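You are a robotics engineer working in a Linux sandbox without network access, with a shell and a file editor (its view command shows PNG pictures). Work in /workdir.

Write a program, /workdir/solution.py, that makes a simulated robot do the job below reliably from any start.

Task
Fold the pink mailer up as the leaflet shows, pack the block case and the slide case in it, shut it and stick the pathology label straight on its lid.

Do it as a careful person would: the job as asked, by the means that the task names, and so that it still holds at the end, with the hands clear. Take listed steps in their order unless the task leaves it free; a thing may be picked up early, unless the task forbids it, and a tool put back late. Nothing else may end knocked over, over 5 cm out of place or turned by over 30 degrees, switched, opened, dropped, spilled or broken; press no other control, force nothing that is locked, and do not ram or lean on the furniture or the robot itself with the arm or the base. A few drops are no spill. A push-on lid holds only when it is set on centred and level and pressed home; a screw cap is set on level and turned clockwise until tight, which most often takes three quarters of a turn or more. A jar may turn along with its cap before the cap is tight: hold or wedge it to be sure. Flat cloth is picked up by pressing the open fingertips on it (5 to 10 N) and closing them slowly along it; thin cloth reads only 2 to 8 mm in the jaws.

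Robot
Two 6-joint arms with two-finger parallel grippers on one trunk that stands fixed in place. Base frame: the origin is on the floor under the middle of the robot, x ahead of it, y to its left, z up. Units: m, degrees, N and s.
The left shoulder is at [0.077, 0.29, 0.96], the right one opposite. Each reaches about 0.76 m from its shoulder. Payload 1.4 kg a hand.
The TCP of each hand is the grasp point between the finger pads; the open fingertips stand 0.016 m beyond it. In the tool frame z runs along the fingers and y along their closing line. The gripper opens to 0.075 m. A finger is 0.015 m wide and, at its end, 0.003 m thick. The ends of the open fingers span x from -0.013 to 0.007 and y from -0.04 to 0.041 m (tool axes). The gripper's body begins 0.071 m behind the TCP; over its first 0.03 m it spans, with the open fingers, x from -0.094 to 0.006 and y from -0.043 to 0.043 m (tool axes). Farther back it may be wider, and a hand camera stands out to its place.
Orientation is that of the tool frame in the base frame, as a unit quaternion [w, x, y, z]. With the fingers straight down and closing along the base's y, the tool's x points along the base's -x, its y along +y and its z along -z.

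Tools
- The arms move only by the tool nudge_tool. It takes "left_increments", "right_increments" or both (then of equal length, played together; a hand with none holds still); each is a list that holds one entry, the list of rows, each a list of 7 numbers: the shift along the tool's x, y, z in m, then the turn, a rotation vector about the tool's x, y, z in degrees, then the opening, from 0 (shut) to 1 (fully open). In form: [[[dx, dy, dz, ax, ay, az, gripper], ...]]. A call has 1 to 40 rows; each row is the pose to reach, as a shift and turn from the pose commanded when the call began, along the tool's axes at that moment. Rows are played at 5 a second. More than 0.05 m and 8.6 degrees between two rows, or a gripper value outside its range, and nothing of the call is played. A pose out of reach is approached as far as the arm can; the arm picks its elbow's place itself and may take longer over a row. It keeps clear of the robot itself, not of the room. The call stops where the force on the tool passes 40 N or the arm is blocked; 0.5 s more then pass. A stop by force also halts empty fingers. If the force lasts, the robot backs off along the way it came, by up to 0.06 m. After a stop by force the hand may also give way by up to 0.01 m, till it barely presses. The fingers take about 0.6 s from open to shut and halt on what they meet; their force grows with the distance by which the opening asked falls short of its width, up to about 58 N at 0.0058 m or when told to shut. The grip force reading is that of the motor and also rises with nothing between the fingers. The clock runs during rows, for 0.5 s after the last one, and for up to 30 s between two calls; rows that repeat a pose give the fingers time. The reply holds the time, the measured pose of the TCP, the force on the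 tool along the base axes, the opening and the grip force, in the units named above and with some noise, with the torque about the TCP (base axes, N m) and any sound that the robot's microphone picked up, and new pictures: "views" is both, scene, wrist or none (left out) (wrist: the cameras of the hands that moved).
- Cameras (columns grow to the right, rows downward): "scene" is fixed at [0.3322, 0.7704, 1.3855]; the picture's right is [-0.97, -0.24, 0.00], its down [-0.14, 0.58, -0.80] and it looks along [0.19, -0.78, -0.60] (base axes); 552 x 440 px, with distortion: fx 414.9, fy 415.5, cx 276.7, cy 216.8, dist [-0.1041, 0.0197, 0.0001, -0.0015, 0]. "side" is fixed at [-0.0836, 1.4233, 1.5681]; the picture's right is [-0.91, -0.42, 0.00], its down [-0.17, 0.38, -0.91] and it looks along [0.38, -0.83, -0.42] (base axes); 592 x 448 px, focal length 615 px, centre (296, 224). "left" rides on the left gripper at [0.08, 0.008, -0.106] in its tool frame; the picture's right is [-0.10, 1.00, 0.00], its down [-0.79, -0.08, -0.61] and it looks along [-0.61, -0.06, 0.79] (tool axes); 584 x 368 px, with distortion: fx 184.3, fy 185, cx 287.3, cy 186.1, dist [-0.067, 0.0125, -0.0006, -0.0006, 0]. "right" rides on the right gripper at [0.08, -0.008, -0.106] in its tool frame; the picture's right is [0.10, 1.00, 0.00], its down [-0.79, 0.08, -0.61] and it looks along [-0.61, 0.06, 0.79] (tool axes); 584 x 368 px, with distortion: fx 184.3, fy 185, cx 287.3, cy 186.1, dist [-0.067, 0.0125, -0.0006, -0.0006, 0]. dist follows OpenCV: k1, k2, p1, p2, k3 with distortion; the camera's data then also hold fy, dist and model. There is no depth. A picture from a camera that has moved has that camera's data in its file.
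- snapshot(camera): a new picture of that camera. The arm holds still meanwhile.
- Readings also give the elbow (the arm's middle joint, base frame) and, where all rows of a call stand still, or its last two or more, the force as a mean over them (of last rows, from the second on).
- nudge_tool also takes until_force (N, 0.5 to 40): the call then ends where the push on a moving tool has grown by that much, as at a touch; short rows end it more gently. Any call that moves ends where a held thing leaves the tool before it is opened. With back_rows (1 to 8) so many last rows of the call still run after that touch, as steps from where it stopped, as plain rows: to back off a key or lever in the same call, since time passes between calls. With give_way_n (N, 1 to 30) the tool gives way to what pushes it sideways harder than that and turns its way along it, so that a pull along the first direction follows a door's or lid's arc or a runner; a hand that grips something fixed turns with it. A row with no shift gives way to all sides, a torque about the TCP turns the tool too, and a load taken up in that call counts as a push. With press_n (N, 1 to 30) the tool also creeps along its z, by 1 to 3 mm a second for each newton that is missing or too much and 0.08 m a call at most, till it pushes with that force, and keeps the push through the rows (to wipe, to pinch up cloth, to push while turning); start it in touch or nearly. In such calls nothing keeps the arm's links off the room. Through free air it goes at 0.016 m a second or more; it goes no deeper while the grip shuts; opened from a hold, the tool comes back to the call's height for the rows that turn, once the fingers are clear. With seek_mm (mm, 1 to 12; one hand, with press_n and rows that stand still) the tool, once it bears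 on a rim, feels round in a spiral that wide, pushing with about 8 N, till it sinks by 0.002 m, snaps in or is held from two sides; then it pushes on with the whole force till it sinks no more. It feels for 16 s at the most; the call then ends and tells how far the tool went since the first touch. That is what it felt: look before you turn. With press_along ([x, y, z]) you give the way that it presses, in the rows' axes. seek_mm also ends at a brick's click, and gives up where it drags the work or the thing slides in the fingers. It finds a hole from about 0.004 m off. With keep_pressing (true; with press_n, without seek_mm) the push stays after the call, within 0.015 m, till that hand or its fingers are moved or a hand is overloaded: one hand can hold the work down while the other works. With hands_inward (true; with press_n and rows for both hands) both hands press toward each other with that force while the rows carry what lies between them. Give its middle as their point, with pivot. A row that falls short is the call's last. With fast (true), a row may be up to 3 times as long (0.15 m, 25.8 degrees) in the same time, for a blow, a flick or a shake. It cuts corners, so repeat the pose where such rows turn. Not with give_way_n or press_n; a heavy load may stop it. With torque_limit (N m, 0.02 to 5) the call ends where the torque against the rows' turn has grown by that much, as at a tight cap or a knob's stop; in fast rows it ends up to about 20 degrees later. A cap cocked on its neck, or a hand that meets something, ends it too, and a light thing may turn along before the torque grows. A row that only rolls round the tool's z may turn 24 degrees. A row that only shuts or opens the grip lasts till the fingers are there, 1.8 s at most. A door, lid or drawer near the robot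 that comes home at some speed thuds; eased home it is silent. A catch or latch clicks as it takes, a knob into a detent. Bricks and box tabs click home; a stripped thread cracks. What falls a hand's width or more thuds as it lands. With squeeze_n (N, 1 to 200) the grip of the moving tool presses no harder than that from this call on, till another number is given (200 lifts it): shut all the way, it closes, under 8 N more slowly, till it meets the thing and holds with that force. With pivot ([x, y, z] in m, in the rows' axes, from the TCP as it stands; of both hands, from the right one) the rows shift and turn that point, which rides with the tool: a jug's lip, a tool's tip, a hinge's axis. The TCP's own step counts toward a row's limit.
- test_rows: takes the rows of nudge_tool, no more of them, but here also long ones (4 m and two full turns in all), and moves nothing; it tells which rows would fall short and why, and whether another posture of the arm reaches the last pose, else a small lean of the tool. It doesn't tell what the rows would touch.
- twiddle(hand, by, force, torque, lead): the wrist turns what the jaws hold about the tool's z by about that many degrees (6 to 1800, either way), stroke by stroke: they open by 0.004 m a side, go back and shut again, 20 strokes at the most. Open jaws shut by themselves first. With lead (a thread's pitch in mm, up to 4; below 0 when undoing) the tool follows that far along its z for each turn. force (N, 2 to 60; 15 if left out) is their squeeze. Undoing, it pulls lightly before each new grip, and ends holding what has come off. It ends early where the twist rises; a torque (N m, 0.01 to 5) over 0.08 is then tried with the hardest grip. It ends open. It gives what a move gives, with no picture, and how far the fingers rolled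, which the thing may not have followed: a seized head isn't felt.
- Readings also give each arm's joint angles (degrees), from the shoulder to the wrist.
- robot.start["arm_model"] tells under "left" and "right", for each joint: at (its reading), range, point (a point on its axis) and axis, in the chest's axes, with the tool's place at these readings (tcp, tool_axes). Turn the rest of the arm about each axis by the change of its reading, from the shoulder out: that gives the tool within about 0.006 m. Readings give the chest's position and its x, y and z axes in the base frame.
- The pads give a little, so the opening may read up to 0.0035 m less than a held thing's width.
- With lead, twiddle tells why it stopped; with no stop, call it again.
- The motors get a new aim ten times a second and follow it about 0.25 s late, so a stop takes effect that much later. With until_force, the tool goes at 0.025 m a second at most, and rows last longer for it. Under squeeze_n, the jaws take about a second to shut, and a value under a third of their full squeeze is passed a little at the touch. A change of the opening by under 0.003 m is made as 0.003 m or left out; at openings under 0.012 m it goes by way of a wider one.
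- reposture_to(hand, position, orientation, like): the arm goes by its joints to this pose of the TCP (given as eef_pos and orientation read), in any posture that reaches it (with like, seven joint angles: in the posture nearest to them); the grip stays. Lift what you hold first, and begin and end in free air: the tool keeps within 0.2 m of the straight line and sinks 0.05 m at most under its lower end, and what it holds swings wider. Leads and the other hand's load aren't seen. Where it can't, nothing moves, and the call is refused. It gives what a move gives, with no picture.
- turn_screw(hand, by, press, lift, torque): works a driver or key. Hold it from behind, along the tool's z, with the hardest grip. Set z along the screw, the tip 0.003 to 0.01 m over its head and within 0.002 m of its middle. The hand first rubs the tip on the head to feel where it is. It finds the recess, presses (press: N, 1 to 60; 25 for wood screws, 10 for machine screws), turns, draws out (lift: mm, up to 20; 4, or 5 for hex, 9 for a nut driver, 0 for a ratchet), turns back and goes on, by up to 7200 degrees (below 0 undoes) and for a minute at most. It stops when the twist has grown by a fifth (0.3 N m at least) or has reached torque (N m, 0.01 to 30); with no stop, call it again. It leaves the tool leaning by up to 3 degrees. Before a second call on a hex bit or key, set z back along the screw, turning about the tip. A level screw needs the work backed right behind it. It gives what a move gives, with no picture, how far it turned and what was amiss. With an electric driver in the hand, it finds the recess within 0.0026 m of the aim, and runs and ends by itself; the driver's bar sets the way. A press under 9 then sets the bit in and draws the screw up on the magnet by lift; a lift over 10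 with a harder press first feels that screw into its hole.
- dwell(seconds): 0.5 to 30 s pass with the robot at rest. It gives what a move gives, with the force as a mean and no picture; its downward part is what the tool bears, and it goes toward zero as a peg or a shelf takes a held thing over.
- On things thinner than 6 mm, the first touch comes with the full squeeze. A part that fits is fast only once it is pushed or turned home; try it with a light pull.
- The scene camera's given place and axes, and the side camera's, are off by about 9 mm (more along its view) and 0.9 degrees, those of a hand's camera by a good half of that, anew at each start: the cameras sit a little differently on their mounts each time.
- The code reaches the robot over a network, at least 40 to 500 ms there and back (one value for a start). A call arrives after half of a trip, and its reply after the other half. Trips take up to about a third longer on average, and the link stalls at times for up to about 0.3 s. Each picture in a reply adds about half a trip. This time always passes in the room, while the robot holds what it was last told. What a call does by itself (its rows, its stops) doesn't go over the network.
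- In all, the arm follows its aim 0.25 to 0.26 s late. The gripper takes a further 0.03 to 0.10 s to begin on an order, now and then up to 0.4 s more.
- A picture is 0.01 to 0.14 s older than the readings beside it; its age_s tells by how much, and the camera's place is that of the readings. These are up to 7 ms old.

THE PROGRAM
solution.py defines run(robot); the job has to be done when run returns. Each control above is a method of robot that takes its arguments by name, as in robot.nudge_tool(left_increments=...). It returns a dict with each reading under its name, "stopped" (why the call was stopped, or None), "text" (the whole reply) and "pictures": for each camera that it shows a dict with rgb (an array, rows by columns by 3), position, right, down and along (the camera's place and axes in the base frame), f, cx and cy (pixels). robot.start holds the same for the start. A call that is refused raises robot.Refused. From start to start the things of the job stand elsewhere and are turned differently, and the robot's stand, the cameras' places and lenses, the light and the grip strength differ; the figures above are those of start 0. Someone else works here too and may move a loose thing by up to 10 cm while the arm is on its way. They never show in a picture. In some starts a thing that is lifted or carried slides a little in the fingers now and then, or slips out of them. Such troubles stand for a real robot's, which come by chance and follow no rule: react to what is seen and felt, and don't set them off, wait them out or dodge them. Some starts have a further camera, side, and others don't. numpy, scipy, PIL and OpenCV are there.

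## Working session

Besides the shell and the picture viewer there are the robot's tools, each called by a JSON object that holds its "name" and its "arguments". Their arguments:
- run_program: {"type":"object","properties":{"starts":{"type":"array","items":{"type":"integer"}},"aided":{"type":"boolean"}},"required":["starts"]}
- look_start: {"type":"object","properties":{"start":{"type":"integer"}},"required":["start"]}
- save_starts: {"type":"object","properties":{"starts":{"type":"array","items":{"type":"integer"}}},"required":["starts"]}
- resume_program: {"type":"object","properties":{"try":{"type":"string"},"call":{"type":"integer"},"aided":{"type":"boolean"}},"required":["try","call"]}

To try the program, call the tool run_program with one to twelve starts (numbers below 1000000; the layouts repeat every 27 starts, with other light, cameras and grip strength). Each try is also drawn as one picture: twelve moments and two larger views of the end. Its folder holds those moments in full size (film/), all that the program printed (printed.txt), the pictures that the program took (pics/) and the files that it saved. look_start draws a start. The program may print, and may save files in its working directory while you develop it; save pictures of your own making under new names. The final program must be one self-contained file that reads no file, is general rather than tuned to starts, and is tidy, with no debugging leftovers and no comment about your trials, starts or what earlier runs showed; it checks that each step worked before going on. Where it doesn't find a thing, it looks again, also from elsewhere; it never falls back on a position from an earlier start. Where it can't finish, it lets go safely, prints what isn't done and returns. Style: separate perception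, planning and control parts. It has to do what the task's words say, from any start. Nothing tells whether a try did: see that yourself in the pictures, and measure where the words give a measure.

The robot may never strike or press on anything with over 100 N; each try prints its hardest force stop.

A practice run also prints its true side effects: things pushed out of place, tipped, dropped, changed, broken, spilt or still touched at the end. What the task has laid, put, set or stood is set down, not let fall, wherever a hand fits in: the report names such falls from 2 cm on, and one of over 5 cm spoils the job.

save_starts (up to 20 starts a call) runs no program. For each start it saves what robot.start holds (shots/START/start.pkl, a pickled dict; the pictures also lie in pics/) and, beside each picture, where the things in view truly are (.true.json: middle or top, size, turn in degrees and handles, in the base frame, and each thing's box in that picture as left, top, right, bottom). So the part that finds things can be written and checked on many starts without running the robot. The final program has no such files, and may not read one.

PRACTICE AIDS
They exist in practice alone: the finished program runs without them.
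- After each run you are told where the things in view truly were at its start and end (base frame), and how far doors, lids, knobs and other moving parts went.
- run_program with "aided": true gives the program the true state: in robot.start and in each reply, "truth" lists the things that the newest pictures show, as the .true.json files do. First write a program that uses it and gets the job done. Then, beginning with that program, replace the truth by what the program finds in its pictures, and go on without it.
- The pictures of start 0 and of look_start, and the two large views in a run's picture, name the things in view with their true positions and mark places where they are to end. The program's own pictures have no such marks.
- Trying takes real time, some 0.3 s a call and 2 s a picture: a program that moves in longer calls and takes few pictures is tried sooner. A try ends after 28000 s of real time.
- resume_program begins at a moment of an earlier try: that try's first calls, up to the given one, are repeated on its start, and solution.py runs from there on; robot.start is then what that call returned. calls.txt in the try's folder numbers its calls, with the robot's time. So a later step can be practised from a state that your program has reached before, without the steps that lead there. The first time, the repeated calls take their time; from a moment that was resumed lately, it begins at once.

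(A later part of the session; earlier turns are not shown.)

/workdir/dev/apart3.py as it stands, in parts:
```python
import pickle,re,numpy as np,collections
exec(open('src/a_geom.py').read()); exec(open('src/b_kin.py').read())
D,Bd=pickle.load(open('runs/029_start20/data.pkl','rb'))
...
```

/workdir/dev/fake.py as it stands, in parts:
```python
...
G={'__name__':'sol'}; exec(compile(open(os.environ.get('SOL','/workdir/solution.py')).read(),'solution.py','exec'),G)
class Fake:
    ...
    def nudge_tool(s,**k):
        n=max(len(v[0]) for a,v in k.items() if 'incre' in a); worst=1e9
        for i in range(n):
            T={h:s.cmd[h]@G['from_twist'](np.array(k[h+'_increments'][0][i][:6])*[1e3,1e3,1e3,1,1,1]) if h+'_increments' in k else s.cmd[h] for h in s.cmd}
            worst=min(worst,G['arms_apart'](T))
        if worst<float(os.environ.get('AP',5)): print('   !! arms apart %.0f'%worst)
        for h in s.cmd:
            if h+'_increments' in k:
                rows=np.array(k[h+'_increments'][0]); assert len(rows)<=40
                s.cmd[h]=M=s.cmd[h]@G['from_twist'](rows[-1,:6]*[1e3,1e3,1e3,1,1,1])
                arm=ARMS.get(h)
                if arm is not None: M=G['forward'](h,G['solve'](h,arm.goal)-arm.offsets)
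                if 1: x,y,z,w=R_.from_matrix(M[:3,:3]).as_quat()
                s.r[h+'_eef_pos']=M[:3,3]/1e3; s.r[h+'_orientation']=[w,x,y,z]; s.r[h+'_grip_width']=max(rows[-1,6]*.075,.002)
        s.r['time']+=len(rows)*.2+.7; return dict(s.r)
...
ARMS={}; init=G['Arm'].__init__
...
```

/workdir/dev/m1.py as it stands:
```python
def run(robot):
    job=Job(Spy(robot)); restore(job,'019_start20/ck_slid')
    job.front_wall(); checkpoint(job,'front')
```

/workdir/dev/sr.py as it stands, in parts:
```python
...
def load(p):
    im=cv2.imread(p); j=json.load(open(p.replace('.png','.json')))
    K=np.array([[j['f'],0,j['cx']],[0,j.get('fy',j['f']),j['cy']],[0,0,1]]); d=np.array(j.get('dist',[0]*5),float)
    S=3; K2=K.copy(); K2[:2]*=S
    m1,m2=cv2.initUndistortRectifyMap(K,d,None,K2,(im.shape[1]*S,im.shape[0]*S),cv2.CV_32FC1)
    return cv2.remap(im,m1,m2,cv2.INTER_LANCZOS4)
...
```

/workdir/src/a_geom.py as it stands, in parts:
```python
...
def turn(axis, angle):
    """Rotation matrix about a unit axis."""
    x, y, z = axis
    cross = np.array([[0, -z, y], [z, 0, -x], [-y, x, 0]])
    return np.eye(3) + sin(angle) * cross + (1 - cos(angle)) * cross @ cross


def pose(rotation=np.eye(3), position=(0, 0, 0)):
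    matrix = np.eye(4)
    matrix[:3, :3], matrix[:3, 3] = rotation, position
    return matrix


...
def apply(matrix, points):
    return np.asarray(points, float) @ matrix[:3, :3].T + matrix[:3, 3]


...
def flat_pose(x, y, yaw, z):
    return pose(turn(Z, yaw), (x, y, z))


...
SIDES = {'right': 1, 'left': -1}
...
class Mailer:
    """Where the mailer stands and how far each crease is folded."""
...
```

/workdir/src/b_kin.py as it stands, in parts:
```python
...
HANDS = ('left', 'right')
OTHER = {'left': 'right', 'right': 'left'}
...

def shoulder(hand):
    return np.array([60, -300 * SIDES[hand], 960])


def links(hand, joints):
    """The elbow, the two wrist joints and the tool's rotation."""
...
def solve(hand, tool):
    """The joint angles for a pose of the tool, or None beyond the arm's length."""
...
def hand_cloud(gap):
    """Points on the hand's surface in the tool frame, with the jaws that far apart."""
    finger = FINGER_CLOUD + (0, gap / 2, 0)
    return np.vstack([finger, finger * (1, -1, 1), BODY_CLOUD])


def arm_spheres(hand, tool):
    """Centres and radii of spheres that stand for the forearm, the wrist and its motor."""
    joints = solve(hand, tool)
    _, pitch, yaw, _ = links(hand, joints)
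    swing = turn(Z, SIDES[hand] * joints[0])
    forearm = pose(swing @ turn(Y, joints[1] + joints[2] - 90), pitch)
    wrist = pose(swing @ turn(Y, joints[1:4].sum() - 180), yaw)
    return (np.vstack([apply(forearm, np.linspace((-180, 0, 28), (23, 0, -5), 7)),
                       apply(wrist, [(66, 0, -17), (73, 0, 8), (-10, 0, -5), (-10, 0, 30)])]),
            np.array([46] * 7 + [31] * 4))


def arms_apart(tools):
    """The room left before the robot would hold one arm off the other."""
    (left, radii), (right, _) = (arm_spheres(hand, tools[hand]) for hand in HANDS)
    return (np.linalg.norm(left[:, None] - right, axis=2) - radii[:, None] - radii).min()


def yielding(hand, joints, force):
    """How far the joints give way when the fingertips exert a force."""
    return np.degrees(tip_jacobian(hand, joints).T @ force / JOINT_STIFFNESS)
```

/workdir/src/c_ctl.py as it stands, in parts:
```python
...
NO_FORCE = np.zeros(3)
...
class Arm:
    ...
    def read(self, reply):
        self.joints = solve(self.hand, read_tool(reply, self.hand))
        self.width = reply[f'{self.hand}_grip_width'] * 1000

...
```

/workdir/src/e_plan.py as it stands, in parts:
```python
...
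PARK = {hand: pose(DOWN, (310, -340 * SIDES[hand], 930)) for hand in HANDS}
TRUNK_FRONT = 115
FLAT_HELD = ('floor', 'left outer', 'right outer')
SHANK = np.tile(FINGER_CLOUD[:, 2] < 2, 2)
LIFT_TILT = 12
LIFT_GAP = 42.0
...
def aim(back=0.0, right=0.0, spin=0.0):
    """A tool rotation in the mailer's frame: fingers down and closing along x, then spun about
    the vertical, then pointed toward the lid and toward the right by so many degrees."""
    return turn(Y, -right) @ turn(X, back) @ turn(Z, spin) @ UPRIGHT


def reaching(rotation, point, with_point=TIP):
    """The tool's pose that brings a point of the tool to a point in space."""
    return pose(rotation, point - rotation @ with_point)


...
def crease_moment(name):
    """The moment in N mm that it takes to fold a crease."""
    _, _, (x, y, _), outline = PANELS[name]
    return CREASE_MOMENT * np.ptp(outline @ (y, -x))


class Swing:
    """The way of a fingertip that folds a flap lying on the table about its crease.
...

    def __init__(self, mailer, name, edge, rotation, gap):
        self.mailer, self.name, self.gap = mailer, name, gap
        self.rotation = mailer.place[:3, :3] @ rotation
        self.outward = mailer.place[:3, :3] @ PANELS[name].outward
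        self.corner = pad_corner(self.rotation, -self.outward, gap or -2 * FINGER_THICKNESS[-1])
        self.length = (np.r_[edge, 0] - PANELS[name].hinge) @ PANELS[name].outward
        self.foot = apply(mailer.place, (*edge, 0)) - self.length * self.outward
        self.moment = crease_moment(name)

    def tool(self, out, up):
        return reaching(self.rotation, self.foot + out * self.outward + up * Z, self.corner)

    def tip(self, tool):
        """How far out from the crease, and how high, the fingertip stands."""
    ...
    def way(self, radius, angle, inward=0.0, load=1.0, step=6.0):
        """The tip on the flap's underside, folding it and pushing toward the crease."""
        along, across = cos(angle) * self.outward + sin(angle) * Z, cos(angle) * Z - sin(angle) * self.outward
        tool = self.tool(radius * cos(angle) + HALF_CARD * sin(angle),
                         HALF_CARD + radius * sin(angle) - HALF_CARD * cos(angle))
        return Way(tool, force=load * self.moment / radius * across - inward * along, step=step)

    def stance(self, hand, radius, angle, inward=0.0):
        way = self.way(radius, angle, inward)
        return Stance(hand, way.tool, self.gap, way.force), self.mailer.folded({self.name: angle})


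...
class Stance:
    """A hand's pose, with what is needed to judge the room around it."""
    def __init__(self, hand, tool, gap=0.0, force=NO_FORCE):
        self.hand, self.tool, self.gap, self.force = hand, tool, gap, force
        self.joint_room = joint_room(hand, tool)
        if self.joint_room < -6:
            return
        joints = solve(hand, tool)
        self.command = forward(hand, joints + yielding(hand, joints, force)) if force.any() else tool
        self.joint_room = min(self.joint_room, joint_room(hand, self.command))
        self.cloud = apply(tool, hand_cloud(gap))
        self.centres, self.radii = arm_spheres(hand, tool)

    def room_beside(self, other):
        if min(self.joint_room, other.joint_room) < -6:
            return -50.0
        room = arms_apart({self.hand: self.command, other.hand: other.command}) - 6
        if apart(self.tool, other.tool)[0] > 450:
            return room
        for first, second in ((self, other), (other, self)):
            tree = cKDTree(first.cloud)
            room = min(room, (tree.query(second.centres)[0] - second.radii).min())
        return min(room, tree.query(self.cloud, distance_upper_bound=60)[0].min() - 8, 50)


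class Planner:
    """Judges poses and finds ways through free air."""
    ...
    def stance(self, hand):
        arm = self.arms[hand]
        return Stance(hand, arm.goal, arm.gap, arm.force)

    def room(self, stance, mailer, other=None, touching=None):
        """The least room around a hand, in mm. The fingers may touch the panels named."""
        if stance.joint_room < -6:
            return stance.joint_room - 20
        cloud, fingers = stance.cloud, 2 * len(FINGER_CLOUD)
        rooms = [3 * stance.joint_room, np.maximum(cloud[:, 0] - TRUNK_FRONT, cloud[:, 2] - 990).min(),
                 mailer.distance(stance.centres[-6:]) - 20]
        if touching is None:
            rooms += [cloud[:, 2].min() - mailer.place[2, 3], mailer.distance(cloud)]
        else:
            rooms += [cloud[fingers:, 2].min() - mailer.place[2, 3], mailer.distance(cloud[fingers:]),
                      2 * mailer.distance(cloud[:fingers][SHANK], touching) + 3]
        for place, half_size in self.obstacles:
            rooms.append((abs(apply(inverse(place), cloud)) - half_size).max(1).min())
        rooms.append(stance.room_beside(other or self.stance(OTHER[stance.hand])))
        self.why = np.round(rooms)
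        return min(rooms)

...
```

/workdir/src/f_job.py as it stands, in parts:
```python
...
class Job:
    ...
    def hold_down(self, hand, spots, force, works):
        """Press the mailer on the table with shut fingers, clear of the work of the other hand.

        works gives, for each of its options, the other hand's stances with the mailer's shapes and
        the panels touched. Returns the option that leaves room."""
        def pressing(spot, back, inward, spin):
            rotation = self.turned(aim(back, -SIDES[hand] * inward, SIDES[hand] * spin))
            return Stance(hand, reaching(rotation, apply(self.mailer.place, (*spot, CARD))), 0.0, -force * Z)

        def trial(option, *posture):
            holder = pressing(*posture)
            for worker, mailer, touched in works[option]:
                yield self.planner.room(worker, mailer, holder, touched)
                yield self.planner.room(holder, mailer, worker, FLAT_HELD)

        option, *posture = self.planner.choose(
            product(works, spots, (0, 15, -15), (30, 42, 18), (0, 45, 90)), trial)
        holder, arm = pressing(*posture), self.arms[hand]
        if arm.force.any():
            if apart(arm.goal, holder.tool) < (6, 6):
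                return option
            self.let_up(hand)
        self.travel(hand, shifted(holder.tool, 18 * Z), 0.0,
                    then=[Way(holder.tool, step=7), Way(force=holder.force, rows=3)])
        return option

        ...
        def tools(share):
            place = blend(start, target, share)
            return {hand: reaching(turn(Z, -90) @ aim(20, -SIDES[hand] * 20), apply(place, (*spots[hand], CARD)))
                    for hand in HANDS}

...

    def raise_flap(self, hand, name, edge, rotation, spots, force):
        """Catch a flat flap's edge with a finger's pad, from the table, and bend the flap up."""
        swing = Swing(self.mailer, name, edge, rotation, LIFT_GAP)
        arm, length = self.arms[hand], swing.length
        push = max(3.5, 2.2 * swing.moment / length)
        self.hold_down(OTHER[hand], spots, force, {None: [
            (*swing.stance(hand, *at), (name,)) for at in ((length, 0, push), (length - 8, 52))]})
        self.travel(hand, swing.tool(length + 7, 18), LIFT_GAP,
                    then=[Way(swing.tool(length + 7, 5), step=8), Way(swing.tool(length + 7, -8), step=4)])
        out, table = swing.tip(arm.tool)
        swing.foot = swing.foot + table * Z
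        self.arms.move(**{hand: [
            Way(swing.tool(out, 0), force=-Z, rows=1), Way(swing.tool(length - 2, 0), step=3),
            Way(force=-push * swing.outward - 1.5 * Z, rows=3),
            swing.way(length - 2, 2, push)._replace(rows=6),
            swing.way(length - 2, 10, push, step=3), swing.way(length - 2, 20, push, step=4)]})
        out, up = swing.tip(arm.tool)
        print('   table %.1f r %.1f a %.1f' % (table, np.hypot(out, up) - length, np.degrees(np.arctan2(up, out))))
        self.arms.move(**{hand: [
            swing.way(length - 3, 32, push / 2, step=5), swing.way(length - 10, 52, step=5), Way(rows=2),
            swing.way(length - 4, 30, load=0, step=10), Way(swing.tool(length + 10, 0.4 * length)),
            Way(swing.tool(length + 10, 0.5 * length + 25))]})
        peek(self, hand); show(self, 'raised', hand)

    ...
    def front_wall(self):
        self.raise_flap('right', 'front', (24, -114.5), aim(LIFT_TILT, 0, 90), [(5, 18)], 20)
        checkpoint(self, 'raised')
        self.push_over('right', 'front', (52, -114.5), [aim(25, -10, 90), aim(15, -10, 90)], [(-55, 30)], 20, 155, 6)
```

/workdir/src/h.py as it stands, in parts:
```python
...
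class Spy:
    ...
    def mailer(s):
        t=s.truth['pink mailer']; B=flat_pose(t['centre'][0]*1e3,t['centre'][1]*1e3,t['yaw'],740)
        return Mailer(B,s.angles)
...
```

View /workdir/shots/20/pics/000_scene.png

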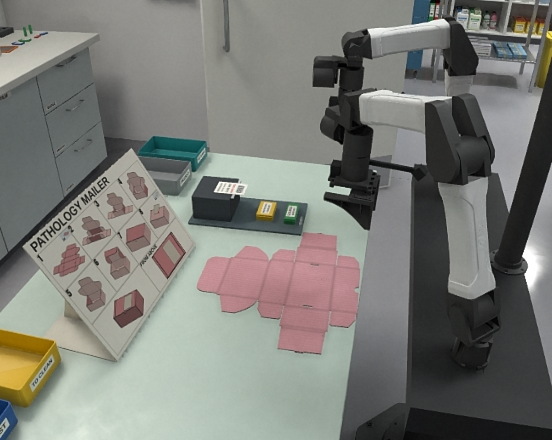

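```bash
cd /workdir; ls dev; cat dev/apart4.py | head -60; cat dev/apart6.py | head -40; cat dev/m2.py | head -50
```

```text
an1.py
an2.py
an3.py
an4.py
an5.py
apart.py
apart2.py
apart3.py
apart4.py
apart5.py
apart6.py
base0.py
blank.npy
carve.py
e1.py
e10.py
e2.py
e3.py
e4.py
e5.py
e6.py
e7.py
e8.py
e9.py
fake.py
film.py
flat0.py
geom.py
kin0.py
lay.py
m1.py
m2.py
mot0.py
pnp.pkl
poses.pkl
rect.py
sph.pkl
sr.py
__name__='x'; exec(open('dev/apart3.py').read())
np.set_printoptions(suppress=True,linewidth=170)
A=[(fr('left',a),fr('right',shifted(b,(0,-3.5,0)))) for a,b,_,_ in S]; Fr=[(fr('left',a),fr('right',b)) for a,b in free[::4]]
def stack(A,k): return [np.array([a[k][i] for a in A]) for i in range(7)]
xp=np.array([[-180,20,15,0,45],[66,-15,72,30,31],[0,0,0,74,30],[0,0,0,60,30],[124,50,124,70,15],[0,90,44,100,20.]]); NP=[6,3,3,3,2,3]
def spheres(f,x):
    e,p,y,R,F,Pm,J5=f; c=[];r=[];k=[]
    for i,((o,M),v) in enumerate(zip(((p,F),(y,Pm),(y,Pm),(y,R),(y,R),(y,R)),x.reshape(-1,5))):
        for t in np.linspace(0,1,NP[i]): c.append(o+M@(np.array([v[0],0,v[1]])*(1-t)+t*np.array([v[2],0,v[3]]))); r.append(v[4]); k.append(i)
    return np.stack(c,1),np.array(r),np.array(k)
def dist(a,b,x):
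    c,r,k=spheres(a,x); d=spheres(b,x)[0]
    return (np.linalg.norm(c[:,:,None]-d[:,None],axis=3)-r[:,None]-r).reshape(len(c),-1),k
val=lambda a,b,x:dist(a,b,x)[0].min(1)
a,b=stack(A,0),stack(A,1); fa,fb=stack(Fr,0),stack(Fr,1); res=[]; xp=xp.ravel()
for seed in range(8):
    rng=np.random.default_rng(seed); x0=xp+rng.normal(0,8,len(xp))*(seed>0)
    r=least_squares(lambda x:np.r_[val(a,b,x),np.minimum(val(fa,fb,x),0),.03*(x-xp)],x0,loss='soft_l1',f_scale=4,max_nfev=25); res.append((r.cost,r.x,r.fun))
for c,x,e in sorted(res,key=lambda t:t[0])[:3]:
    print(round(c),np.round(x).astype(int).reshape(-1,5).tolist(),np.round(np.percentile(e[:len(A)],[0,5,25,50,75,95,98,100]),1),e[len(A):-len(xp)].min().round())
    d,k=dist(a,b,x); i=d.argmin(1); n=len(k); print(collections.Counter(tuple(sorted((int(k[j//n]),int(k[j%n])))) for j in i).most_common(8))
pickle.dump(sorted(res,key=lambda t:t[0])[0][1],open('dev/sph.pkl','wb'))
exec(open('dev/apart4.py').read().split('for seed')[0])
x=pickle.load(open('dev/sph.pkl','rb')); T=[]
for P,t in Bd:
    k=int(re.search(r'\(row (\d+): ([^;]*)',t).group(1))-1
    if k>0: T.append(shifted(P[k],(3,0,0)))
f=[np.array([fr('right',t)[i] for t in T]) for i in range(7)]; c,r,k=spheres(f,x)
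def box(v,c):
    d=np.stack([c[...,0]-v[0],abs(c[...,1])-v[1],c[...,2]-v[2],v[3]-c[...,2]],-1); return np.linalg.norm(np.maximum(d,0),axis=-1)-v[4]
for seed in range(6):
    rng=np.random.default_rng(seed); x0=np.array([60,100,1100,600,60, 60,300,950,800,50.])+rng.normal(0,25,10)
    g=lambda v:np.minimum(box(v[:5],c),box(v[5:],c))-r
    s=least_squares(lambda v:np.r_[g(v).min(1),.01*(v-x0)],x0,loss='soft_l1',f_scale=4); print(s.x.round(),np.percentile(s.fun[:-10],[0,5,25,50,75,95,100]).round(),collections.Counter(k[g(s.x).argmin(1)].tolist()))
print(np.percentile((c[...,0]-r).min(1),[0,5,25,50,75,95,100]).round())
def run(robot):
    job=Job(Spy(robot)); job.look(); rng=np.random.default_rng(5); out=[]
    job.travel('right',pose(DOWN,(300,-470,930)),0); A=job.arms
    def rnd(h): return turn(Z,-90)@aim(rng.uniform(-25,50),-SIDES[h]*rng.uniform(-10,50),SIDES[h]*rng.uniform(-50,130))
    def rows(h,Ms): return [[[*map(float,to_twist(inverse(A[h].command)@M)/(1e3,1e3,1e3,1,1,1)),0.] for M in Ms]]
    for k in range(26):
        while 1:
            L=reaching(rnd('left'),np.array([rng.uniform(340,500),rng.uniform(20,170),rng.uniform(810,850)]))
            if job.planner.room(Stance('left',L),job.mailer)>10: break
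        try: job.travel('left',L,0)
        except Failure as e: print(e); continue
        n=0
        while n<26:
            R=rnd('right'); p=apply(L,TIP)+[rng.uniform(-160,120),rng.uniform(-20,60),rng.uniform(-40,70)]
            P=[reaching(R,p-(0,d,0)) for d in np.linspace(273,0,40)]
            if min(joint_room('right',M) for M in P[::4]+P[-1:])<4 or min(apply(M,BODY_CLOUD)[:,0].min() for M in P[::10])<130: continue
            r=job.arms.robot.test_rows(right_increments=rows('right',P)); n+=1
            out.append((A['left'].command,A['left'].tool,P,r['text']))
    # the robot's own body
    job.travel('left',pose(DOWN,(300,470,930)),0); body=[]
    while len(body)<120:
        R=rnd('right'); p=np.array([120,rng.uniform(-150,150),rng.uniform(735,800)])
        P=[reaching(R,p+(d,0,0)) for d in np.linspace(234,0,40)]
        if min(joint_room('right',M) for M in P[:25:4])<4: continue
        body.append((P,job.arms.robot.test_rows(right_increments=rows('right',P))['text']))
    pickle.dump((out,body),open('data.pkl','wb'))
```

```bash
cd /workdir; sed -n 1,14p dev/apart3.py | cut -c1-260; python3 - <<'E'
import re
s=open('src/b_kin.py').read()
a=s.index('def arm_spheres'); b=s.index('def yielding')
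s=s[:a]+'''def arm_spheres(hand, tool):
    """Centres of the spheres by which the robot keeps its forearm, wrist and hand clear."""
    joints = solve(hand, tool)
    _, pitch, yaw, rotation = links(hand, joints)
    swing = turn(Z, SIDES[hand] * joints[0])
    forearm = pose(swing @ turn(Y, joints[1] + joints[2] - 90), pitch)
    wrist = pose(swing @ turn(Y, joints[1:4].sum() - 180), yaw)
    return np.vstack([apply(forearm, FOREARM_SPHERES), apply(wrist, WRIST_SPHERES),
                      apply(pose(rotation, yaw), HAND_SPHERES)])


def arms_apart(tools):
    """The room left before the robot would hold one arm off the other."""
    left, right = (arm_spheres(hand, tools[hand]) for hand in HANDS)
    return (np.linalg.norm(left[:, None] - right, axis=2) - RADII[:, None] - RADII).min()


def off_trunk(hand, tool):
    """The room left before the robot would hold an arm off its trunk."""
    centres = arm_spheres(hand, tool)[len(FOREARM_SPHERES):]
    x, y, z = centres.T
    return min((np.linalg.norm(np.maximum([x - front, abs(y) - half_width, z - top], 0), axis=0)
                - RADII[len(FOREARM_SPHERES):]).min() for front, half_width, top in TRUNK_BLOCKS)


'''+s[b:]
s=s.replace('''

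def shoulder(hand)''','''FOREARM_SPHERES = np.linspace((-231, 0, 37), (17, 0, 0), 8)
WRIST_SPHERES = np.array([(68, 0, -11), (69, 0, 17), (30, 0, -9), (-5, 0, -1), (-41, 0, 7)])
HAND_SPHERES = np.array([(-3, 0, 25), (126, 0, 42), (125, 0, 62), (-45, 0, 114), (2, 0, 111), (49, 0, 108)])
RADII = np.array([47] * 8 + [31, 31, 27, 27, 27] + [30, 5, 5, 10, 10, 10])
TRUNK_BLOCKS = ((198, 285, 858), (80, 210, 1400))


def shoulder(hand)''',1).replace("2.5])\nFOREARM_S","2.5])\nFOREARM_S")
open('src/b_kin.py','w').write(s)
s=open('src/e_plan.py').read()
s=s.replace("TRUNK_FRONT = 115\n","")
s=s.replace("self.centres, self.radii = arm_spheres(hand, tool)","self.centres = arm_spheres(hand, tool)[:13]")
s=s.replace("other.command}) - 6","other.command}) - 14").replace("- second.radii).min()","- RADII[:13]).min()")
s=s.replace("np.maximum(cloud[:, 0] - TRUNK_FRONT, cloud[:, 2] - 990).min(),","off_trunk(stance.hand, stance.command),")
s=s.replace("stance.centres[-6:]","stance.centres[-7:]")
open('src/e_plan.py','w').write(s)
E
sed -n 14,24p src/b_kin.py; ./mk dev/m1.py; time timeout 200 python3 dev/fake.py 20; grep -h -o "row [0-9]*: .*" runs/027*/printed.txt | head -3
```

```text
import pickle,re,numpy as np,collections
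exec(open('src/a_geom.py').read()); exec(open('src/b_kin.py').read())
D,Bd=pickle.load(open('runs/029_start20/data.pkl','rb'))
mm=lambda M:pose(M[:3,:3],M[:3,3]*1e3)
D=[(t,P,x) for c,t,P,x in D]+[(mm(L),[mm(p) for p in P],t) for L,P,g,t in pickle.load(open('runs/016_start20/data.pkl','rb'))]
print(collections.Counter((re.search(r'\(row \d+: ([^;]*)',d[2]) or [0,'free'])[1] for d in D).most_common(6))
S=[];free=[]
for L,P,t in D:
    m=re.search(r'short: row (\d+)[^(]*\(row (\d+): ([^;]*); short by ([\d.]+) m and ([\d.]+)',t)
    if m:
        k=int(m.group(2))-1
        if 'other arm' in m.group(3) and k>0 and m.group(1)==m.group(2): S.append((L,P[k],float(m.group(4))*1e3,float(m.group(5))))
        k=int(m.group(1))-1
        free+=[(L,P[j]) for j in range(k-2,max(k-12,0),-4)]
TIP = np.array([1.5, 0, 16])
FINGER_Z = np.array([-60, -54, -48, -36, -24, -12, 0, 16])
FINGER_BACK = np.array([-94, -90, -74, -52, -40, -28, -16, -4])
FINGER_THICKNESS = np.array([25, 23, 21, 15, 11, 7, 4, 2.5])
FOREARM_SPHERES = np.linspace((-231, 0, 37), (17, 0, 0), 8)
WRIST_SPHERES = np.array([(68, 0, -11), (69, 0, 17), (30, 0, -9), (-5, 0, -1), (-41, 0, 7)])
HAND_SPHERES = np.array([(-3, 0, 25), (126, 0, 42), (125, 0, 62), (-45, 0, 114), (2, 0, 111), (49, 0, 108)])
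RADII = np.array([47] * 8 + [31, 31, 27, 27, 27] + [30, 5, 5, 10, 10, 10])
TRUNK_BLOCKS = ((198, 285, 858), (80, 210, 1400))


   choose 1 [None, (5, 18), -15, 42, 45] (2, array([122., 124.,  20., 113.,  40.,  83.,   1.]))
   table -8.0 r -1.5 a 19.9
14 19s raised R[24.0 -104.0 52.9] e[0.0 0.0 0.0] F[0.4 0.4 0.0] w42.0 M(408 65 2|-90 t0) 
== checkpoint raised call 14 19s M(408 65 2|-90 t0) 
   choose 20 [(-55, 30), 0, 30, 0] (0, array([219.,  87.,  20.,  72.,  40.,  61.,  37.]))
18 32s folded R[46.4 -10.0 23.5] e[-0.0 0.0 0.0] F[0.4 0.4 0.0] w2.0 M(408 65 2|-90 t0) 
21 41s released R[46.4 -70.3 82.6] e[-0.0 0.0 0.0] F[0.4 0.4 0.0] w2.0 M(408 65 2|-90 t0) 
== checkpoint front call 21 41s M(408 65 2|-90 t0) 
row 16: the arm would meet the other arm; short by 0.005 m and 0.0 degrees)
real	0m1.451s
user	0m1.432s
sys	0m0.116s
```

```bash
cd /workdir; cat > dev/lib.py <<'E'
import glob,sys,pickle
for _f in sorted(glob.glob('/workdir/src/[a-g]_*.py')): exec(compile(open(_f).read(),_f,'exec'))
np.set_printoptions(precision=1, suppress=True, linewidth=170)
class _A:
    def __init__(s,h): s.goal=PARK[h]; s.gap=0; s.force=NO_FORCE
PL=Planner({h:_A(h) for h in HANDS})
E
cat > /tmp/s1.py <<'E'
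exec(open('/workdir/dev/lib.py').read())
for cx,cy in((408,65),(370,0)):
  M=Mailer(flat_pose(cx,cy,-90,740))
  for hand in HANDS:
    sg=SIDES[hand]; o=OTHER[hand]; res=[]
    for px,sp in product((20,45),(90,-90)):
      sw=Swing(M,'front',(sg*px,-114.5),aim(12,0,sp*sg),LIFT_GAP); W=[sw.stance(hand,63,0,8),sw.stance(hand,55,52)]
      if min(w[0].joint_room for w in W)<0: continue
      for back,inw,spin in product((-30,-15,0,15),(15,30,42,52),(-45,0,45,90)):
        H=Stance(o,reaching(M.place[:3,:3]@aim(back,sg*inw,-sg*spin),apply(M.place,(sg*(px-12),20,3))),0.,-18*Z)
        r=min(min(PL.room(w,m,H,('front',)),PL.room(H,m,w,FLAT_HELD)) for w,m in W)
        res.append((round(r),px,sp,back,inw,spin))
    print(cx,cy,hand,sorted(res)[::-1][:7])
E
timeout 300 python3 /tmp/s1.py
```

```text
408 65 left [(8, 45, 90, -15, 52, 45), (5, 20, 90, -15, 52, 45), (1, 45, 90, 0, 52, 45), (1, 45, 90, -15, 30, -45), (1, 20, 90, -15, 30, -45), (-2, 45, 90, -15, 52, 0), (-2, 20, 90, -15, 52, 0)]
408 65 right [(8, 20, 90, -15, 52, 45), (6, 45, 90, -15, 52, 45), (1, 45, 90, -15, 30, -45), (1, 20, 90, -15, 30, -45), (0, 20, 90, -15, 42, 45), (-2, 45, 90, -15, 52, 0), (-2, 20, 90, -15, 52, 0)]
370 0 left [(12, 20, 90, -15, 42, 45), (8, 45, 90, -15, 52, 45), (8, 45, 90, -15, 42, 45), (8, 20, 90, -15, 52, 45), (5, 20, 90, -15, 30, 45), (4, 45, 90, -30, 52, 45), (4, 20, 90, -30, 52, 45)]
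370 0 right [(12, 20, 90, -15, 42, 45), (8, 45, 90, -15, 52, 45), (8, 45, 90, -15, 42, 45), (8, 20, 90, -15, 52, 45), (5, 20, 90, -15, 30, 45), (4, 45, 90, -30, 52, 45), (4, 20, 90, -30, 52, 45)]
```

```bash
cd /workdir; sed -i 's/product(works, spots, (0, 15, -15), (30, 42, 18), (0, 45, 90)), trial)/product(works, spots, (0, 15, -15), (30, 42, 18, 52), (0, 45, 90)), trial)/; s/(24, -114.5), aim(LIFT_TILT, 0, 90), \[(5, 18)\], 20)/(22, -114.5), aim(LIFT_TILT, 0, 90), [(8, 20)], 18)/' src/f_job.py; ./mk dev/m1.py; timeout 200 python3 dev/fake.py 20
```

```text
   choose 8 [None, (8, 20), -15, 52, 45] (1, array([104., 198.,  20.,  11.,   8.,  41.,  37.]))
   table -8.0 r -1.5 a 19.9
14 19s raised R[22.0 -104.0 52.9] e[0.0 0.0 -0.0] F[0.4 0.4 0.0] w42.0 M(408 65 2|-90 t0) 
== checkpoint raised call 14 19s M(408 65 2|-90 t0) 
   choose 20 [(-55, 30), 0, 30, 0] (0, array([219.,  87.,  20.,  72.,  40.,  61.,  37.]))
18 32s folded R[46.4 -10.0 23.5] e[-0.0 0.0 0.0] F[0.4 0.4 0.0] w2.0 M(408 65 2|-90 t0) 
21 41s released R[46.4 -70.3 82.6] e[-0.0 0.0 0.0] F[0.4 0.4 0.0] w2.0 M(408 65 2|-90 t0) 
== checkpoint front call 21 41s M(408 65 2|-90 t0) 
```

{"name": "resume_program", "arguments": {"try": "019_start20", "call": 9, "aided": true}}

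```text
start 20: the program crashed; ended at 34 s after 3 calls; force stops 0; side effects: post box is still touched; post box front is still touched; picture: runs/030_start20/film.png
truly, at the start (base frame, m): pink mailer middle [0.389, 0.033, 0.741], turned -87.0 degrees; block case middle [0.563, -0.236, 0.758], turned -87.0 degrees; pink mailer inside top [0.393, 0.034, 0.743], turned -87.0 degrees; slide case middle [0.491, -0.24, 0.757], turned -87.0 degrees; pathology label middle [0.664, -0.231, 0.823], turned -87.0 degrees; pink mailer front wall middle [0.306, 0.029, 0.741], turned to 0.0 degrees (shut 90.0, open 0.0); pink mailer left front ear middle [0.303, 0.132, 0.741], turned to -0.0 degrees (shut 90.0, open 0.0); pink mailer right front ear middle [0.312, -0.073, 0.741], turned to -0.0 degrees (shut 90.0, open 0.0); pink mailer left outer wall middle [0.384, 0.148, 0.741], turned to -0.0 degrees (shut 90.0, open 0.0); pink mailer right outer wall middle [0.395, -0.081, 0.741], turned to -0.0 degrees (shut 90.0, open 0.0); pink mailer right inner wall middle [0.398, -0.15, 0.741], turned to -0.0 degrees (shut 90.0, open 0.0); pink mailer left wall top middle [0.382, 0.183, 0.741], turned to -0.0 degrees (shut 90.0, open 0.0); pink mailer right wall top middle [0.396, -0.116, 0.741], turned to -0.0 degrees (shut 90.0, open 0.0); pink mailer back wall middle [0.472, 0.037, 0.741], turned to -0.0 degrees (shut 90.0, open 0.0); pink mailer left inner wall middle [0.38, 0.217, 0.741], turned to -0.0 degrees (shut 90.0, open 0.0); pink mailer left back ear middle [0.466, 0.14, 0.741], turned to 0.0 degrees (shut 90.0, open 0.0)
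truly, at the end (base frame, m): pink mailer middle [0.408, 0.065, 0.741], turned -90.0 degrees; block case middle [0.563, -0.236, 0.758], turned -87.0 degrees; pink mailer inside top [0.412, 0.065, 0.743], turned -90.0 degrees; slide case middle [0.491, -0.24, 0.757], turned -87.0 degrees; pathology label middle [0.664, -0.231, 0.823], turned -87.0 degrees; pink mailer front wall middle [0.325, 0.066, 0.742], turned to 0.2 degrees (shut 90.0, open 0.0); pink mailer back wall middle [0.491, 0.064, 0.741], turned to 0.0 degrees (shut 90.0, open 0.0); pink mailer right front ear middle [0.325, -0.037, 0.742], turned to 0.0 degrees (shut 90.0, open 0.0); pink mailer left back ear middle [0.49, 0.167, 0.742], turned to 0.0 degrees (shut 90.0, open 0.0); pink mailer left outer wall middle [0.409, 0.18, 0.742], turned to 0.0 degrees (shut 90.0, open 0.0); pink mailer right back ear middle [0.488, -0.038, 0.742], turned to 0.0 degrees (shut 90.0, open 0.0); pink mailer right outer wall middle [0.407, -0.05, 0.742], turned to 0.0 degrees (shut 90.0, open 0.0); pink mailer left front ear middle [0.327, 0.168, 0.742], turned to 0.0 degrees (shut 90.0, open 0.0); pink mailer lid middle [0.572, 0.063, 0.741], turned to -0.0 degrees (shut 90.0, open 0.0); pink mailer left wall top middle [0.409, 0.215, 0.742], turned to 0.0 degrees (shut 90.0, open 0.0); pink mailer right wall top middle [0.406, -0.085, 0.742], turned to 0.0 degrees (shut 90.0, open 0.0)
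truly, parts that move: pink mailer front wall turns from 90 (shut) to 0 (open) degrees: 0 at the start, 0 to 0.2 on the way, 0.2 at the end; pink mailer left front ear turns from 90 (shut) to 0 (open) degrees: -0 at the start, -0 to -0 on the way, 0 at the end; pink mailer right front ear turns from 90 (shut) to 0 (open) degrees: -0 at the start, -0 to -0 on the way, 0 at the end; pink mailer left outer wall turns from 90 (shut) to 0 (open) degrees: -0 at the start, -0 to -0 on the way, 0 at the end; pink mailer right outer wall turns from 90 (shut) to 0 (open) degrees: -0 at the start, -0 to -0 on the way, 0 at the end; pink mailer right inner wall turns from 90 (shut) to 0 (open) degrees: -0 at the start, -0 to -0 on the way, -0 at the end; pink mailer left wall top turns from 90 (shut) to 0 (open) degrees: -0 at the start, -0 to -0 on the way, 0 at the end; pink mailer right wall top turns from 90 (shut) to 0 (open) degrees: -0 at the start, -0 to -0 on the way, 0 at the end
   choose 8 [None, (8, 20), -15, 52, 45] (1, array([104., 198.,  20.,  11.,   8.,  41.,  37.]))
   >> 12 right hand out of reach, approached as far as the arm can: row 15 (row 15: the arm would meet the other arm; short by 0.003 m and 0.0 degrees)
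Traceback (most recent call last):
  File "solution.py", line 840, in run
    job.front_wall(); checkpoint(job,'front')
    ~~~~~~~~~~~~~~^^
  File "solution.py", line 773, in front_wall
    self.raise_flap('right', 'front', (22, -114.5), aim(LIFT_TILT, 0, 90), [(8, 20)], 18)
    ~~~~~~~~~~~~~~~^^^^^^^^^^^^^^^^^^^^^^^^^^^^^^^^^^^^^^^^^^^^^^^^^^^^^^^^^^^^^^^^^^^^^^
  File "solution.py", line 742, in raise_flap
    self.arms.move(**{hand: [
    ~~~~~~~~~~~~~~^^^^^^^^^^^
  File "solution.py", line 430, in move
    self.play({hand: rows[hand][first:first + 40] for hand in rows}, options or {})
    ~~~~~~~~~^^^^^^^^^^^^^^^^^^^^^^^^^^^^^^^^^^^^^^^^^^^^^^^^^^^^^^^^^^^^^^^^^^^^^^
  File "solution.py", line 442, in play
    raise Failure(f'a move was cut short: {reply["stopped"] or "out of reach"}')
<run_path>.Failure: a move was cut short: out of reach
```

```bash
cd /workdir; cat > /tmp/s2.py <<'E'
import sys,re
src=open('/workdir/dev/fake.py').read()
src=src.replace("            worst=min(worst,G['arms_apart'](T))","""            worst=min(worst,G['arms_apart'](T))
            if n>15 and 'right_increments' in k and G['arms_apart'](T)<70 and ARMS['left'].force.any() and i%2==0: print(n,i+1,'cmd/cmd %.0f'%G['arms_apart'](T),'cmd/actual %.0f'%G['arms_apart']({'right':T['right'],'left':G['forward']('left',G['solve']('left',ARMS['left'].goal)-ARMS['left'].offsets)}))""")
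sys.argv=['x','20']; exec(src)
E
timeout 100 python3 /tmp/s2.py | head -30; cat runs/030*/calls.txt | tail -4 | cut -c1-200
```

```text
   choose 8 [None, (8, 20), -15, 52, 45] (1, array([104., 198.,  20.,  11.,   8.,  41.,  37.]))
19 9 cmd/cmd 67 cmd/actual 72
19 11 cmd/cmd 50 cmd/actual 65
20 7 cmd/cmd 55 cmd/actual 69
20 9 cmd/cmd 49 cmd/actual 68
20 11 cmd/cmd 44 cmd/actual 60
20 13 cmd/cmd 39 cmd/actual 54
20 15 cmd/cmd 37 cmd/actual 51
20 17 cmd/cmd 34 cmd/actual 49
20 19 cmd/cmd 31 cmd/actual 46
   table -8.0 r -1.5 a 19.9
18 1 cmd/cmd 31 cmd/actual 45
18 3 cmd/cmd 31 cmd/actual 45
18 5 cmd/cmd 31 cmd/actual 46
18 7 cmd/cmd 24 cmd/actual 39
18 9 cmd/cmd 21 cmd/actual 36
18 11 cmd/cmd 33 cmd/actual 48
18 13 cmd/cmd 57 cmd/actual 72
18 17 cmd/cmd 62 cmd/actual 73
14 19s raised R[22.0 -104.0 52.9] e[0.0 0.0 -0.0] F[0.4 0.4 0.0] w42.0 M(408 65 2|-90 t0) 
== checkpoint raised call 14 19s M(408 65 2|-90 t0) 
   choose 20 [(-55, 30), 0, 30, 0] (0, array([219.,  87.,  20.,  72.,  40.,  61.,  37.]))
18 32s folded R[46.4 -10.0 23.5] e[-0.0 0.0 0.0] F[0.4 0.4 0.0] w2.0 M(408 65 2|-90 t0) 
21 41s released R[46.4 -70.3 82.6] e[-0.0 0.0 0.0] F[0.4 0.4 0.0] w2.0 M(408 65 2|-90 t0) 
== checkpoint front call 21 41s M(408 65 2|-90 t0) 
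9 20.7 s snapshot
10 25.5 s nudge_tool
11 30.3 s nudge_tool
12 34.1 s nudge_tool
```

```bash
cd /workdir; cat > /tmp/s2.py <<'E'
import sys,re
src=open('/workdir/dev/fake.py').read()
src=src.replace("            worst=min(worst,G['arms_apart'](T))","""            worst=min(worst,G['arms_apart'](T))
            if n==20 and i==14 and 'right_increments' in k: pickle.dump((T,ARMS['left'].goal,ARMS['right'].goal),open('/tmp/T.pkl','wb'))""")
sys.argv=['x','20']; exec(src)
E
timeout 100 python3 /tmp/s2.py >/dev/null; cat > /tmp/s3.py <<'E'
exec(open('/workdir/dev/lib.py').read())
import matplotlib; 
E
cat > /tmp/s3.py <<'E'
exec(open('/workdir/dev/lib.py').read())
T,Lg,Rg=pickle.load(open('/tmp/T.pkl','rb'))
im=np.full((620,1500,3),255,np.uint8)
def P(p,v): 
    return [(int(250-1.1*(p[1]-60)+40),int(560-1.1*(p[0]-50))),(int(790-1.1*(p[1]-60)),int(560-1.1*(p[2]-680))),(int(1080+1.0*(p[0]-100)),int(560-1.1*(p[2]-680)))][v]
for h,t,c,g in (('left',T['left'],(255,0,0),0),('left',Lg,(255,200,100),0),('right',T['right'],(0,0,255),42)):
    print(h,solve(h,t),t[:3,3],[np.round(x) for x in links(h,solve(h,t))[:3]])
    for v in range(3):
        for p in apply(t,hand_cloud(g)): cv2.circle(im,P(p,v),1,c,-1)
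        for p,r in zip(arm_spheres(h,t),RADII): cv2.circle(im,P(p,v),int(1.1*r),c,1)
cv2.imwrite('/workdir/v/a.png',im)
for L in (T['left'],Lg):
    a,b=apply(L,hand_cloud(0)),apply(T['right'],hand_cloud(42)); d,i=cKDTree(a).query(b); j=d.argmin(); print(d.min(),hand_cloud(0)[i[j]],hand_cloud(42)[j])
E
python3 /tmp/s3.py
```

```text
left [ 16.9  69.3  73.8  42.5  50.  -38.1] [423.5  99.2 679.2] [array([ 315.,  222., 1054.]), array([502., 165., 894.]), array([495., 168., 820.])]
left [ 16.3  63.1  72.7  47.5  36.6 -37.7] [433.2  68.3 753.2] [array([ 305.,  228., 1079.]), array([510., 168., 946.]), array([506., 169., 872.])]
right [ 58.5  47.6  82.3  33.9 108.8 -31.7] [368.8  59.5 801.4] [array([ 172., -117., 1138.]), array([ 291.,   76., 1027.]), array([301.,  94., 956.])]
56.34536097823333 [-48.2 -44.  -60. ] [ -4.  -23.5  16. ]
32.768882945975875 [  8. -44. -60.] [-30.  -28.7 -14. ]
```

View /workdir/v/a.png

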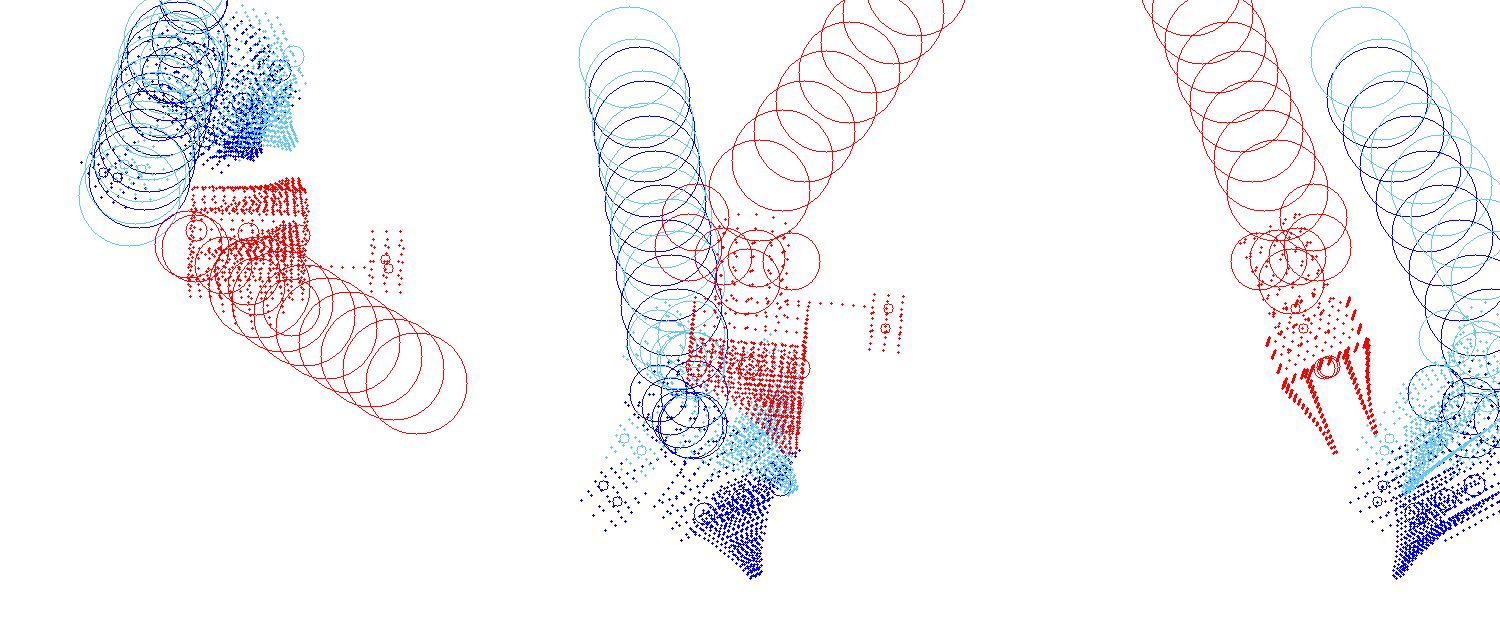

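```bash
cd /workdir; python3 - <<'E'
s=open('src/e_plan.py').read()
s=s.replace("def __init__(self, mailer, name, edge, rotation, gap):","def __init__(self, mailer, name, edge, rotation, gap, anchor=None):")
s=s.replace("        self.moment = crease_moment(name)\n","""        self.moment = crease_moment(name)
        self.skew = NO_FORCE
        if anchor is not None:
            line = mailer.place[:3, :3] @ np.r_[np.subtract(edge, anchor), 0]
            self.skew = line / (line @ self.outward) - self.outward
""")
s=s.replace("across - inward * along, step","across - inward * (along + self.skew), step")
open('src/e_plan.py','w').write(s)
s=open('src/f_job.py').read()
s=s.replace("def raise_flap(self, hand, name, edge, rotation, spots, force):","def raise_flap(self, hand, name, edge, rotation, spot, force):")
s=s.replace("rotation, LIFT_GAP)\n","rotation, LIFT_GAP, spot)\n").replace("""self.hold_down(OTHER[hand], spots, force, {None""","""self.hold_down(OTHER[hand], [spot], force, {None""")
s=s.replace("-push * swing.outward - 1.5 * Z","-push * (swing.outward + swing.skew) - 1.5 * Z")
s=s.replace("(22, -114.5), aim(LIFT_TILT, 0, 90), [(8, 20)], 18)","(66, -114.5), aim(LIFT_TILT, 0, 90), (10, 20), 18)")
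open('src/f_job.py','w').write(s)
s=open('src/e_plan.py').read()
s=s.replace("other.command}) - 14","other.command}) - 36")
open('src/e_plan.py','w').write(s)
E
./mk dev/m1.py; AP=50 timeout 200 python3 dev/fake.py 20
```

```text
   choose 12 [None, (10, 20), 0, 52, 0] (1, array([114., 121.,  20.,  15.,  12.,  26.,  18.]))
   !! arms apart 43
   table -8.0 r -1.5 a 19.9
   !! arms apart 45
14 19s raised R[66.0 -104.0 52.9] e[0.0 -0.0 0.0] F[0.4 0.4 0.0] w42.0 M(408 65 2|-90 t0) 
== checkpoint raised call 14 19s M(408 65 2|-90 t0) 
   choose 20 [(-55, 30), 0, 30, 0] (0, array([219.,  87.,  20.,  72.,  40.,  61.,  37.]))
18 31s folded R[46.4 -10.0 23.5] e[-0.0 0.0 0.0] F[0.4 0.4 0.0] w2.0 M(408 65 2|-90 t0) 
21 40s released R[46.4 -70.3 82.6] e[-0.0 0.0 0.0] F[0.4 0.4 0.0] w2.0 M(408 65 2|-90 t0) 
== checkpoint front call 21 40s M(408 65 2|-90 t0) 
```

{"name": "resume_program", "arguments": {"try": "019_start20", "call": 9, "aided": true}}

```text
start 20: the program ran to its end; ended at 63 s after 12 calls; force stops 0; side effects: post box is still touched; picture: runs/031_start20/film.png
truly, at the start (base frame, m): pink mailer middle [0.389, 0.033, 0.741], turned -87.0 degrees; block case middle [0.563, -0.236, 0.758], turned -87.0 degrees; pink mailer inside top [0.393, 0.034, 0.743], turned -87.0 degrees; slide case middle [0.491, -0.24, 0.757], turned -87.0 degrees; pathology label middle [0.664, -0.231, 0.823], turned -87.0 degrees; pink mailer front wall middle [0.306, 0.029, 0.741], turned to 0.0 degrees (shut 90.0, open 0.0); pink mailer left front ear middle [0.303, 0.132, 0.741], turned to -0.0 degrees (shut 90.0, open 0.0); pink mailer right front ear middle [0.312, -0.073, 0.741], turned to -0.0 degrees (shut 90.0, open 0.0); pink mailer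 left outer wall middle [0.384, 0.148, 0.741], turned to -0.0 degrees (shut 90.0, open 0.0); pink mailer right outer wall middle [0.395, -0.081, 0.741], turned to -0.0 degrees (shut 90.0, open 0.0); pink mailer right inner wall middle [0.398, -0.15, 0.741], turned to -0.0 degrees (shut 90.0, open 0.0); pink mailer left wall top middle [0.382, 0.183, 0.741], turned to -0.0 degrees (shut 90.0, open 0.0); pink mailer right wall top middle [0.396, -0.116, 0.741], turned to -0.0 degrees (shut 90.0, open 0.0); pink mailer back wall middle [0.472, 0.037, 0.741], turned to -0.0 degrees (shut 90.0, open 0.0); pink mailer left inner wall middle [0.38, 0.217, 0.741], turned to -0.0 degrees (shut 90.0, open 0.0); pink mailer left back ear middle [0.466, 0.14, 0.741], turned to 0.0 degrees (shut 90.0, open 0.0)
truly, at the end (base frame, m): pink mailer middle [0.41, 0.066, 0.741], turned -90.0 degrees; block case middle [0.563, -0.236, 0.758], turned -87.0 degrees; pink mailer inside top [0.414, 0.066, 0.743], turned -90.0 degrees; slide case middle [0.491, -0.24, 0.757], turned -87.0 degrees; pathology label middle [0.664, -0.231, 0.823], turned -87.0 degrees; pink mailer left outer wall middle [0.41, 0.181, 0.742], turned to 0.1 degrees (shut 90.0, open 0.0); pink mailer left back ear middle [0.492, 0.169, 0.742], turned to 0.0 degrees (shut 90.0, open 0.0); pink mailer back wall middle [0.493, 0.066, 0.742], turned to 0.0 degrees (shut 90.0, open 0.0); pink mailer left wall top middle [0.41, 0.216, 0.742], turned to 0.1 degrees (shut 90.0, open 0.0); pink mailer front wall middle [0.328, 0.066, 0.742], turned to 0.0 degrees (shut 90.0, open 0.0); pink mailer right front ear middle [0.329, -0.036, 0.742], turned to 0.0 degrees (shut 90.0, open 0.0); pink mailer left front ear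 middle [0.328, 0.169, 0.742], turned to 0.0 degrees (shut 90.0, open 0.0); pink mailer left inner wall middle [0.41, 0.25, 0.742], turned to 0.0 degrees (shut 90.0, open 0.0); pink mailer left lid wing middle [0.574, 0.162, 0.742], turned to 0.0 degrees (shut 90.0, open 0.0); pink mailer right outer wall middle [0.41, -0.049, 0.742], turned to 0.1 degrees (shut 90.0, open 0.0); pink mailer lid middle [0.575, 0.067, 0.742], turned to -0.0 degrees (shut 90.0, open 0.0)
truly, parts that move: pink mailer front wall turns from 90 (shut) to 0 (open) degrees: 0 at the start, 0 to 0 on the way, 0 at the end; pink mailer left front ear turns from 90 (shut) to 0 (open) degrees: -0 at the start, -0 to -0 on the way, 0 at the end; pink mailer right front ear turns from 90 (shut) to 0 (open) degrees: -0 at the start, -0 to -0 on the way, 0 at the end; pink mailer left outer wall turns from 90 (shut) to 0 (open) degrees: -0 at the start, -0 to 0.1 on the way, 0.1 at the end; pink mailer right outer wall turns from 90 (shut) to 0 (open) degrees: -0 at the start, -0 to 0.1 on the way, 0.1 at the end; pink mailer right inner wall turns from 90 (shut) to 0 (open) degrees: -0 at the start, -0 to -0 on the way, -0 at the end; pink mailer left wall top turns from 90 (shut) to 0 (open) degrees: -0 at the start, -0 to 0.1 on the way, 0.1 at the end; pink mailer right wall top turns from 90 (shut) to 0 (open) degrees: -0 at the start, -0 to -0 on the way, 0 at the end
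   choose 12 [None, (10, 20), 0, 52, 0] (1, array([114., 121.,  20.,  15.,  12.,  26.,  18.]))
   table -1.0 r -15.3 a 89.2
14 39s raised R[66.6 -102.5 61.4] e[-0.4 3.4 1.5] F[-0.1 -0.3 -1.2] w42.0 M(410 66 1|-90 t0) 
== checkpoint raised call 14 39s M(410 66 1|-90 t0) 
   choose 20 [(-55, 30), 0, 30, 0] (0, array([218.,  89.,  20.,  72.,  40.,  61.,  37.]))
18 52s folded R[53.6 -12.1 12.4] e[7.2 -2.1 -11.1] F[1.4 -1.6 0.6] w0.0 M(410 66 1|-90 t0) 
21 62s released R[43.0 -68.5 85.0] e[-3.4 1.8 2.5] F[1.2 1.1 0.1] w0.0 M(410 66 1|-90 t0) 
== checkpoint front call 21 62s M(410 66 1|-90 t0)
```

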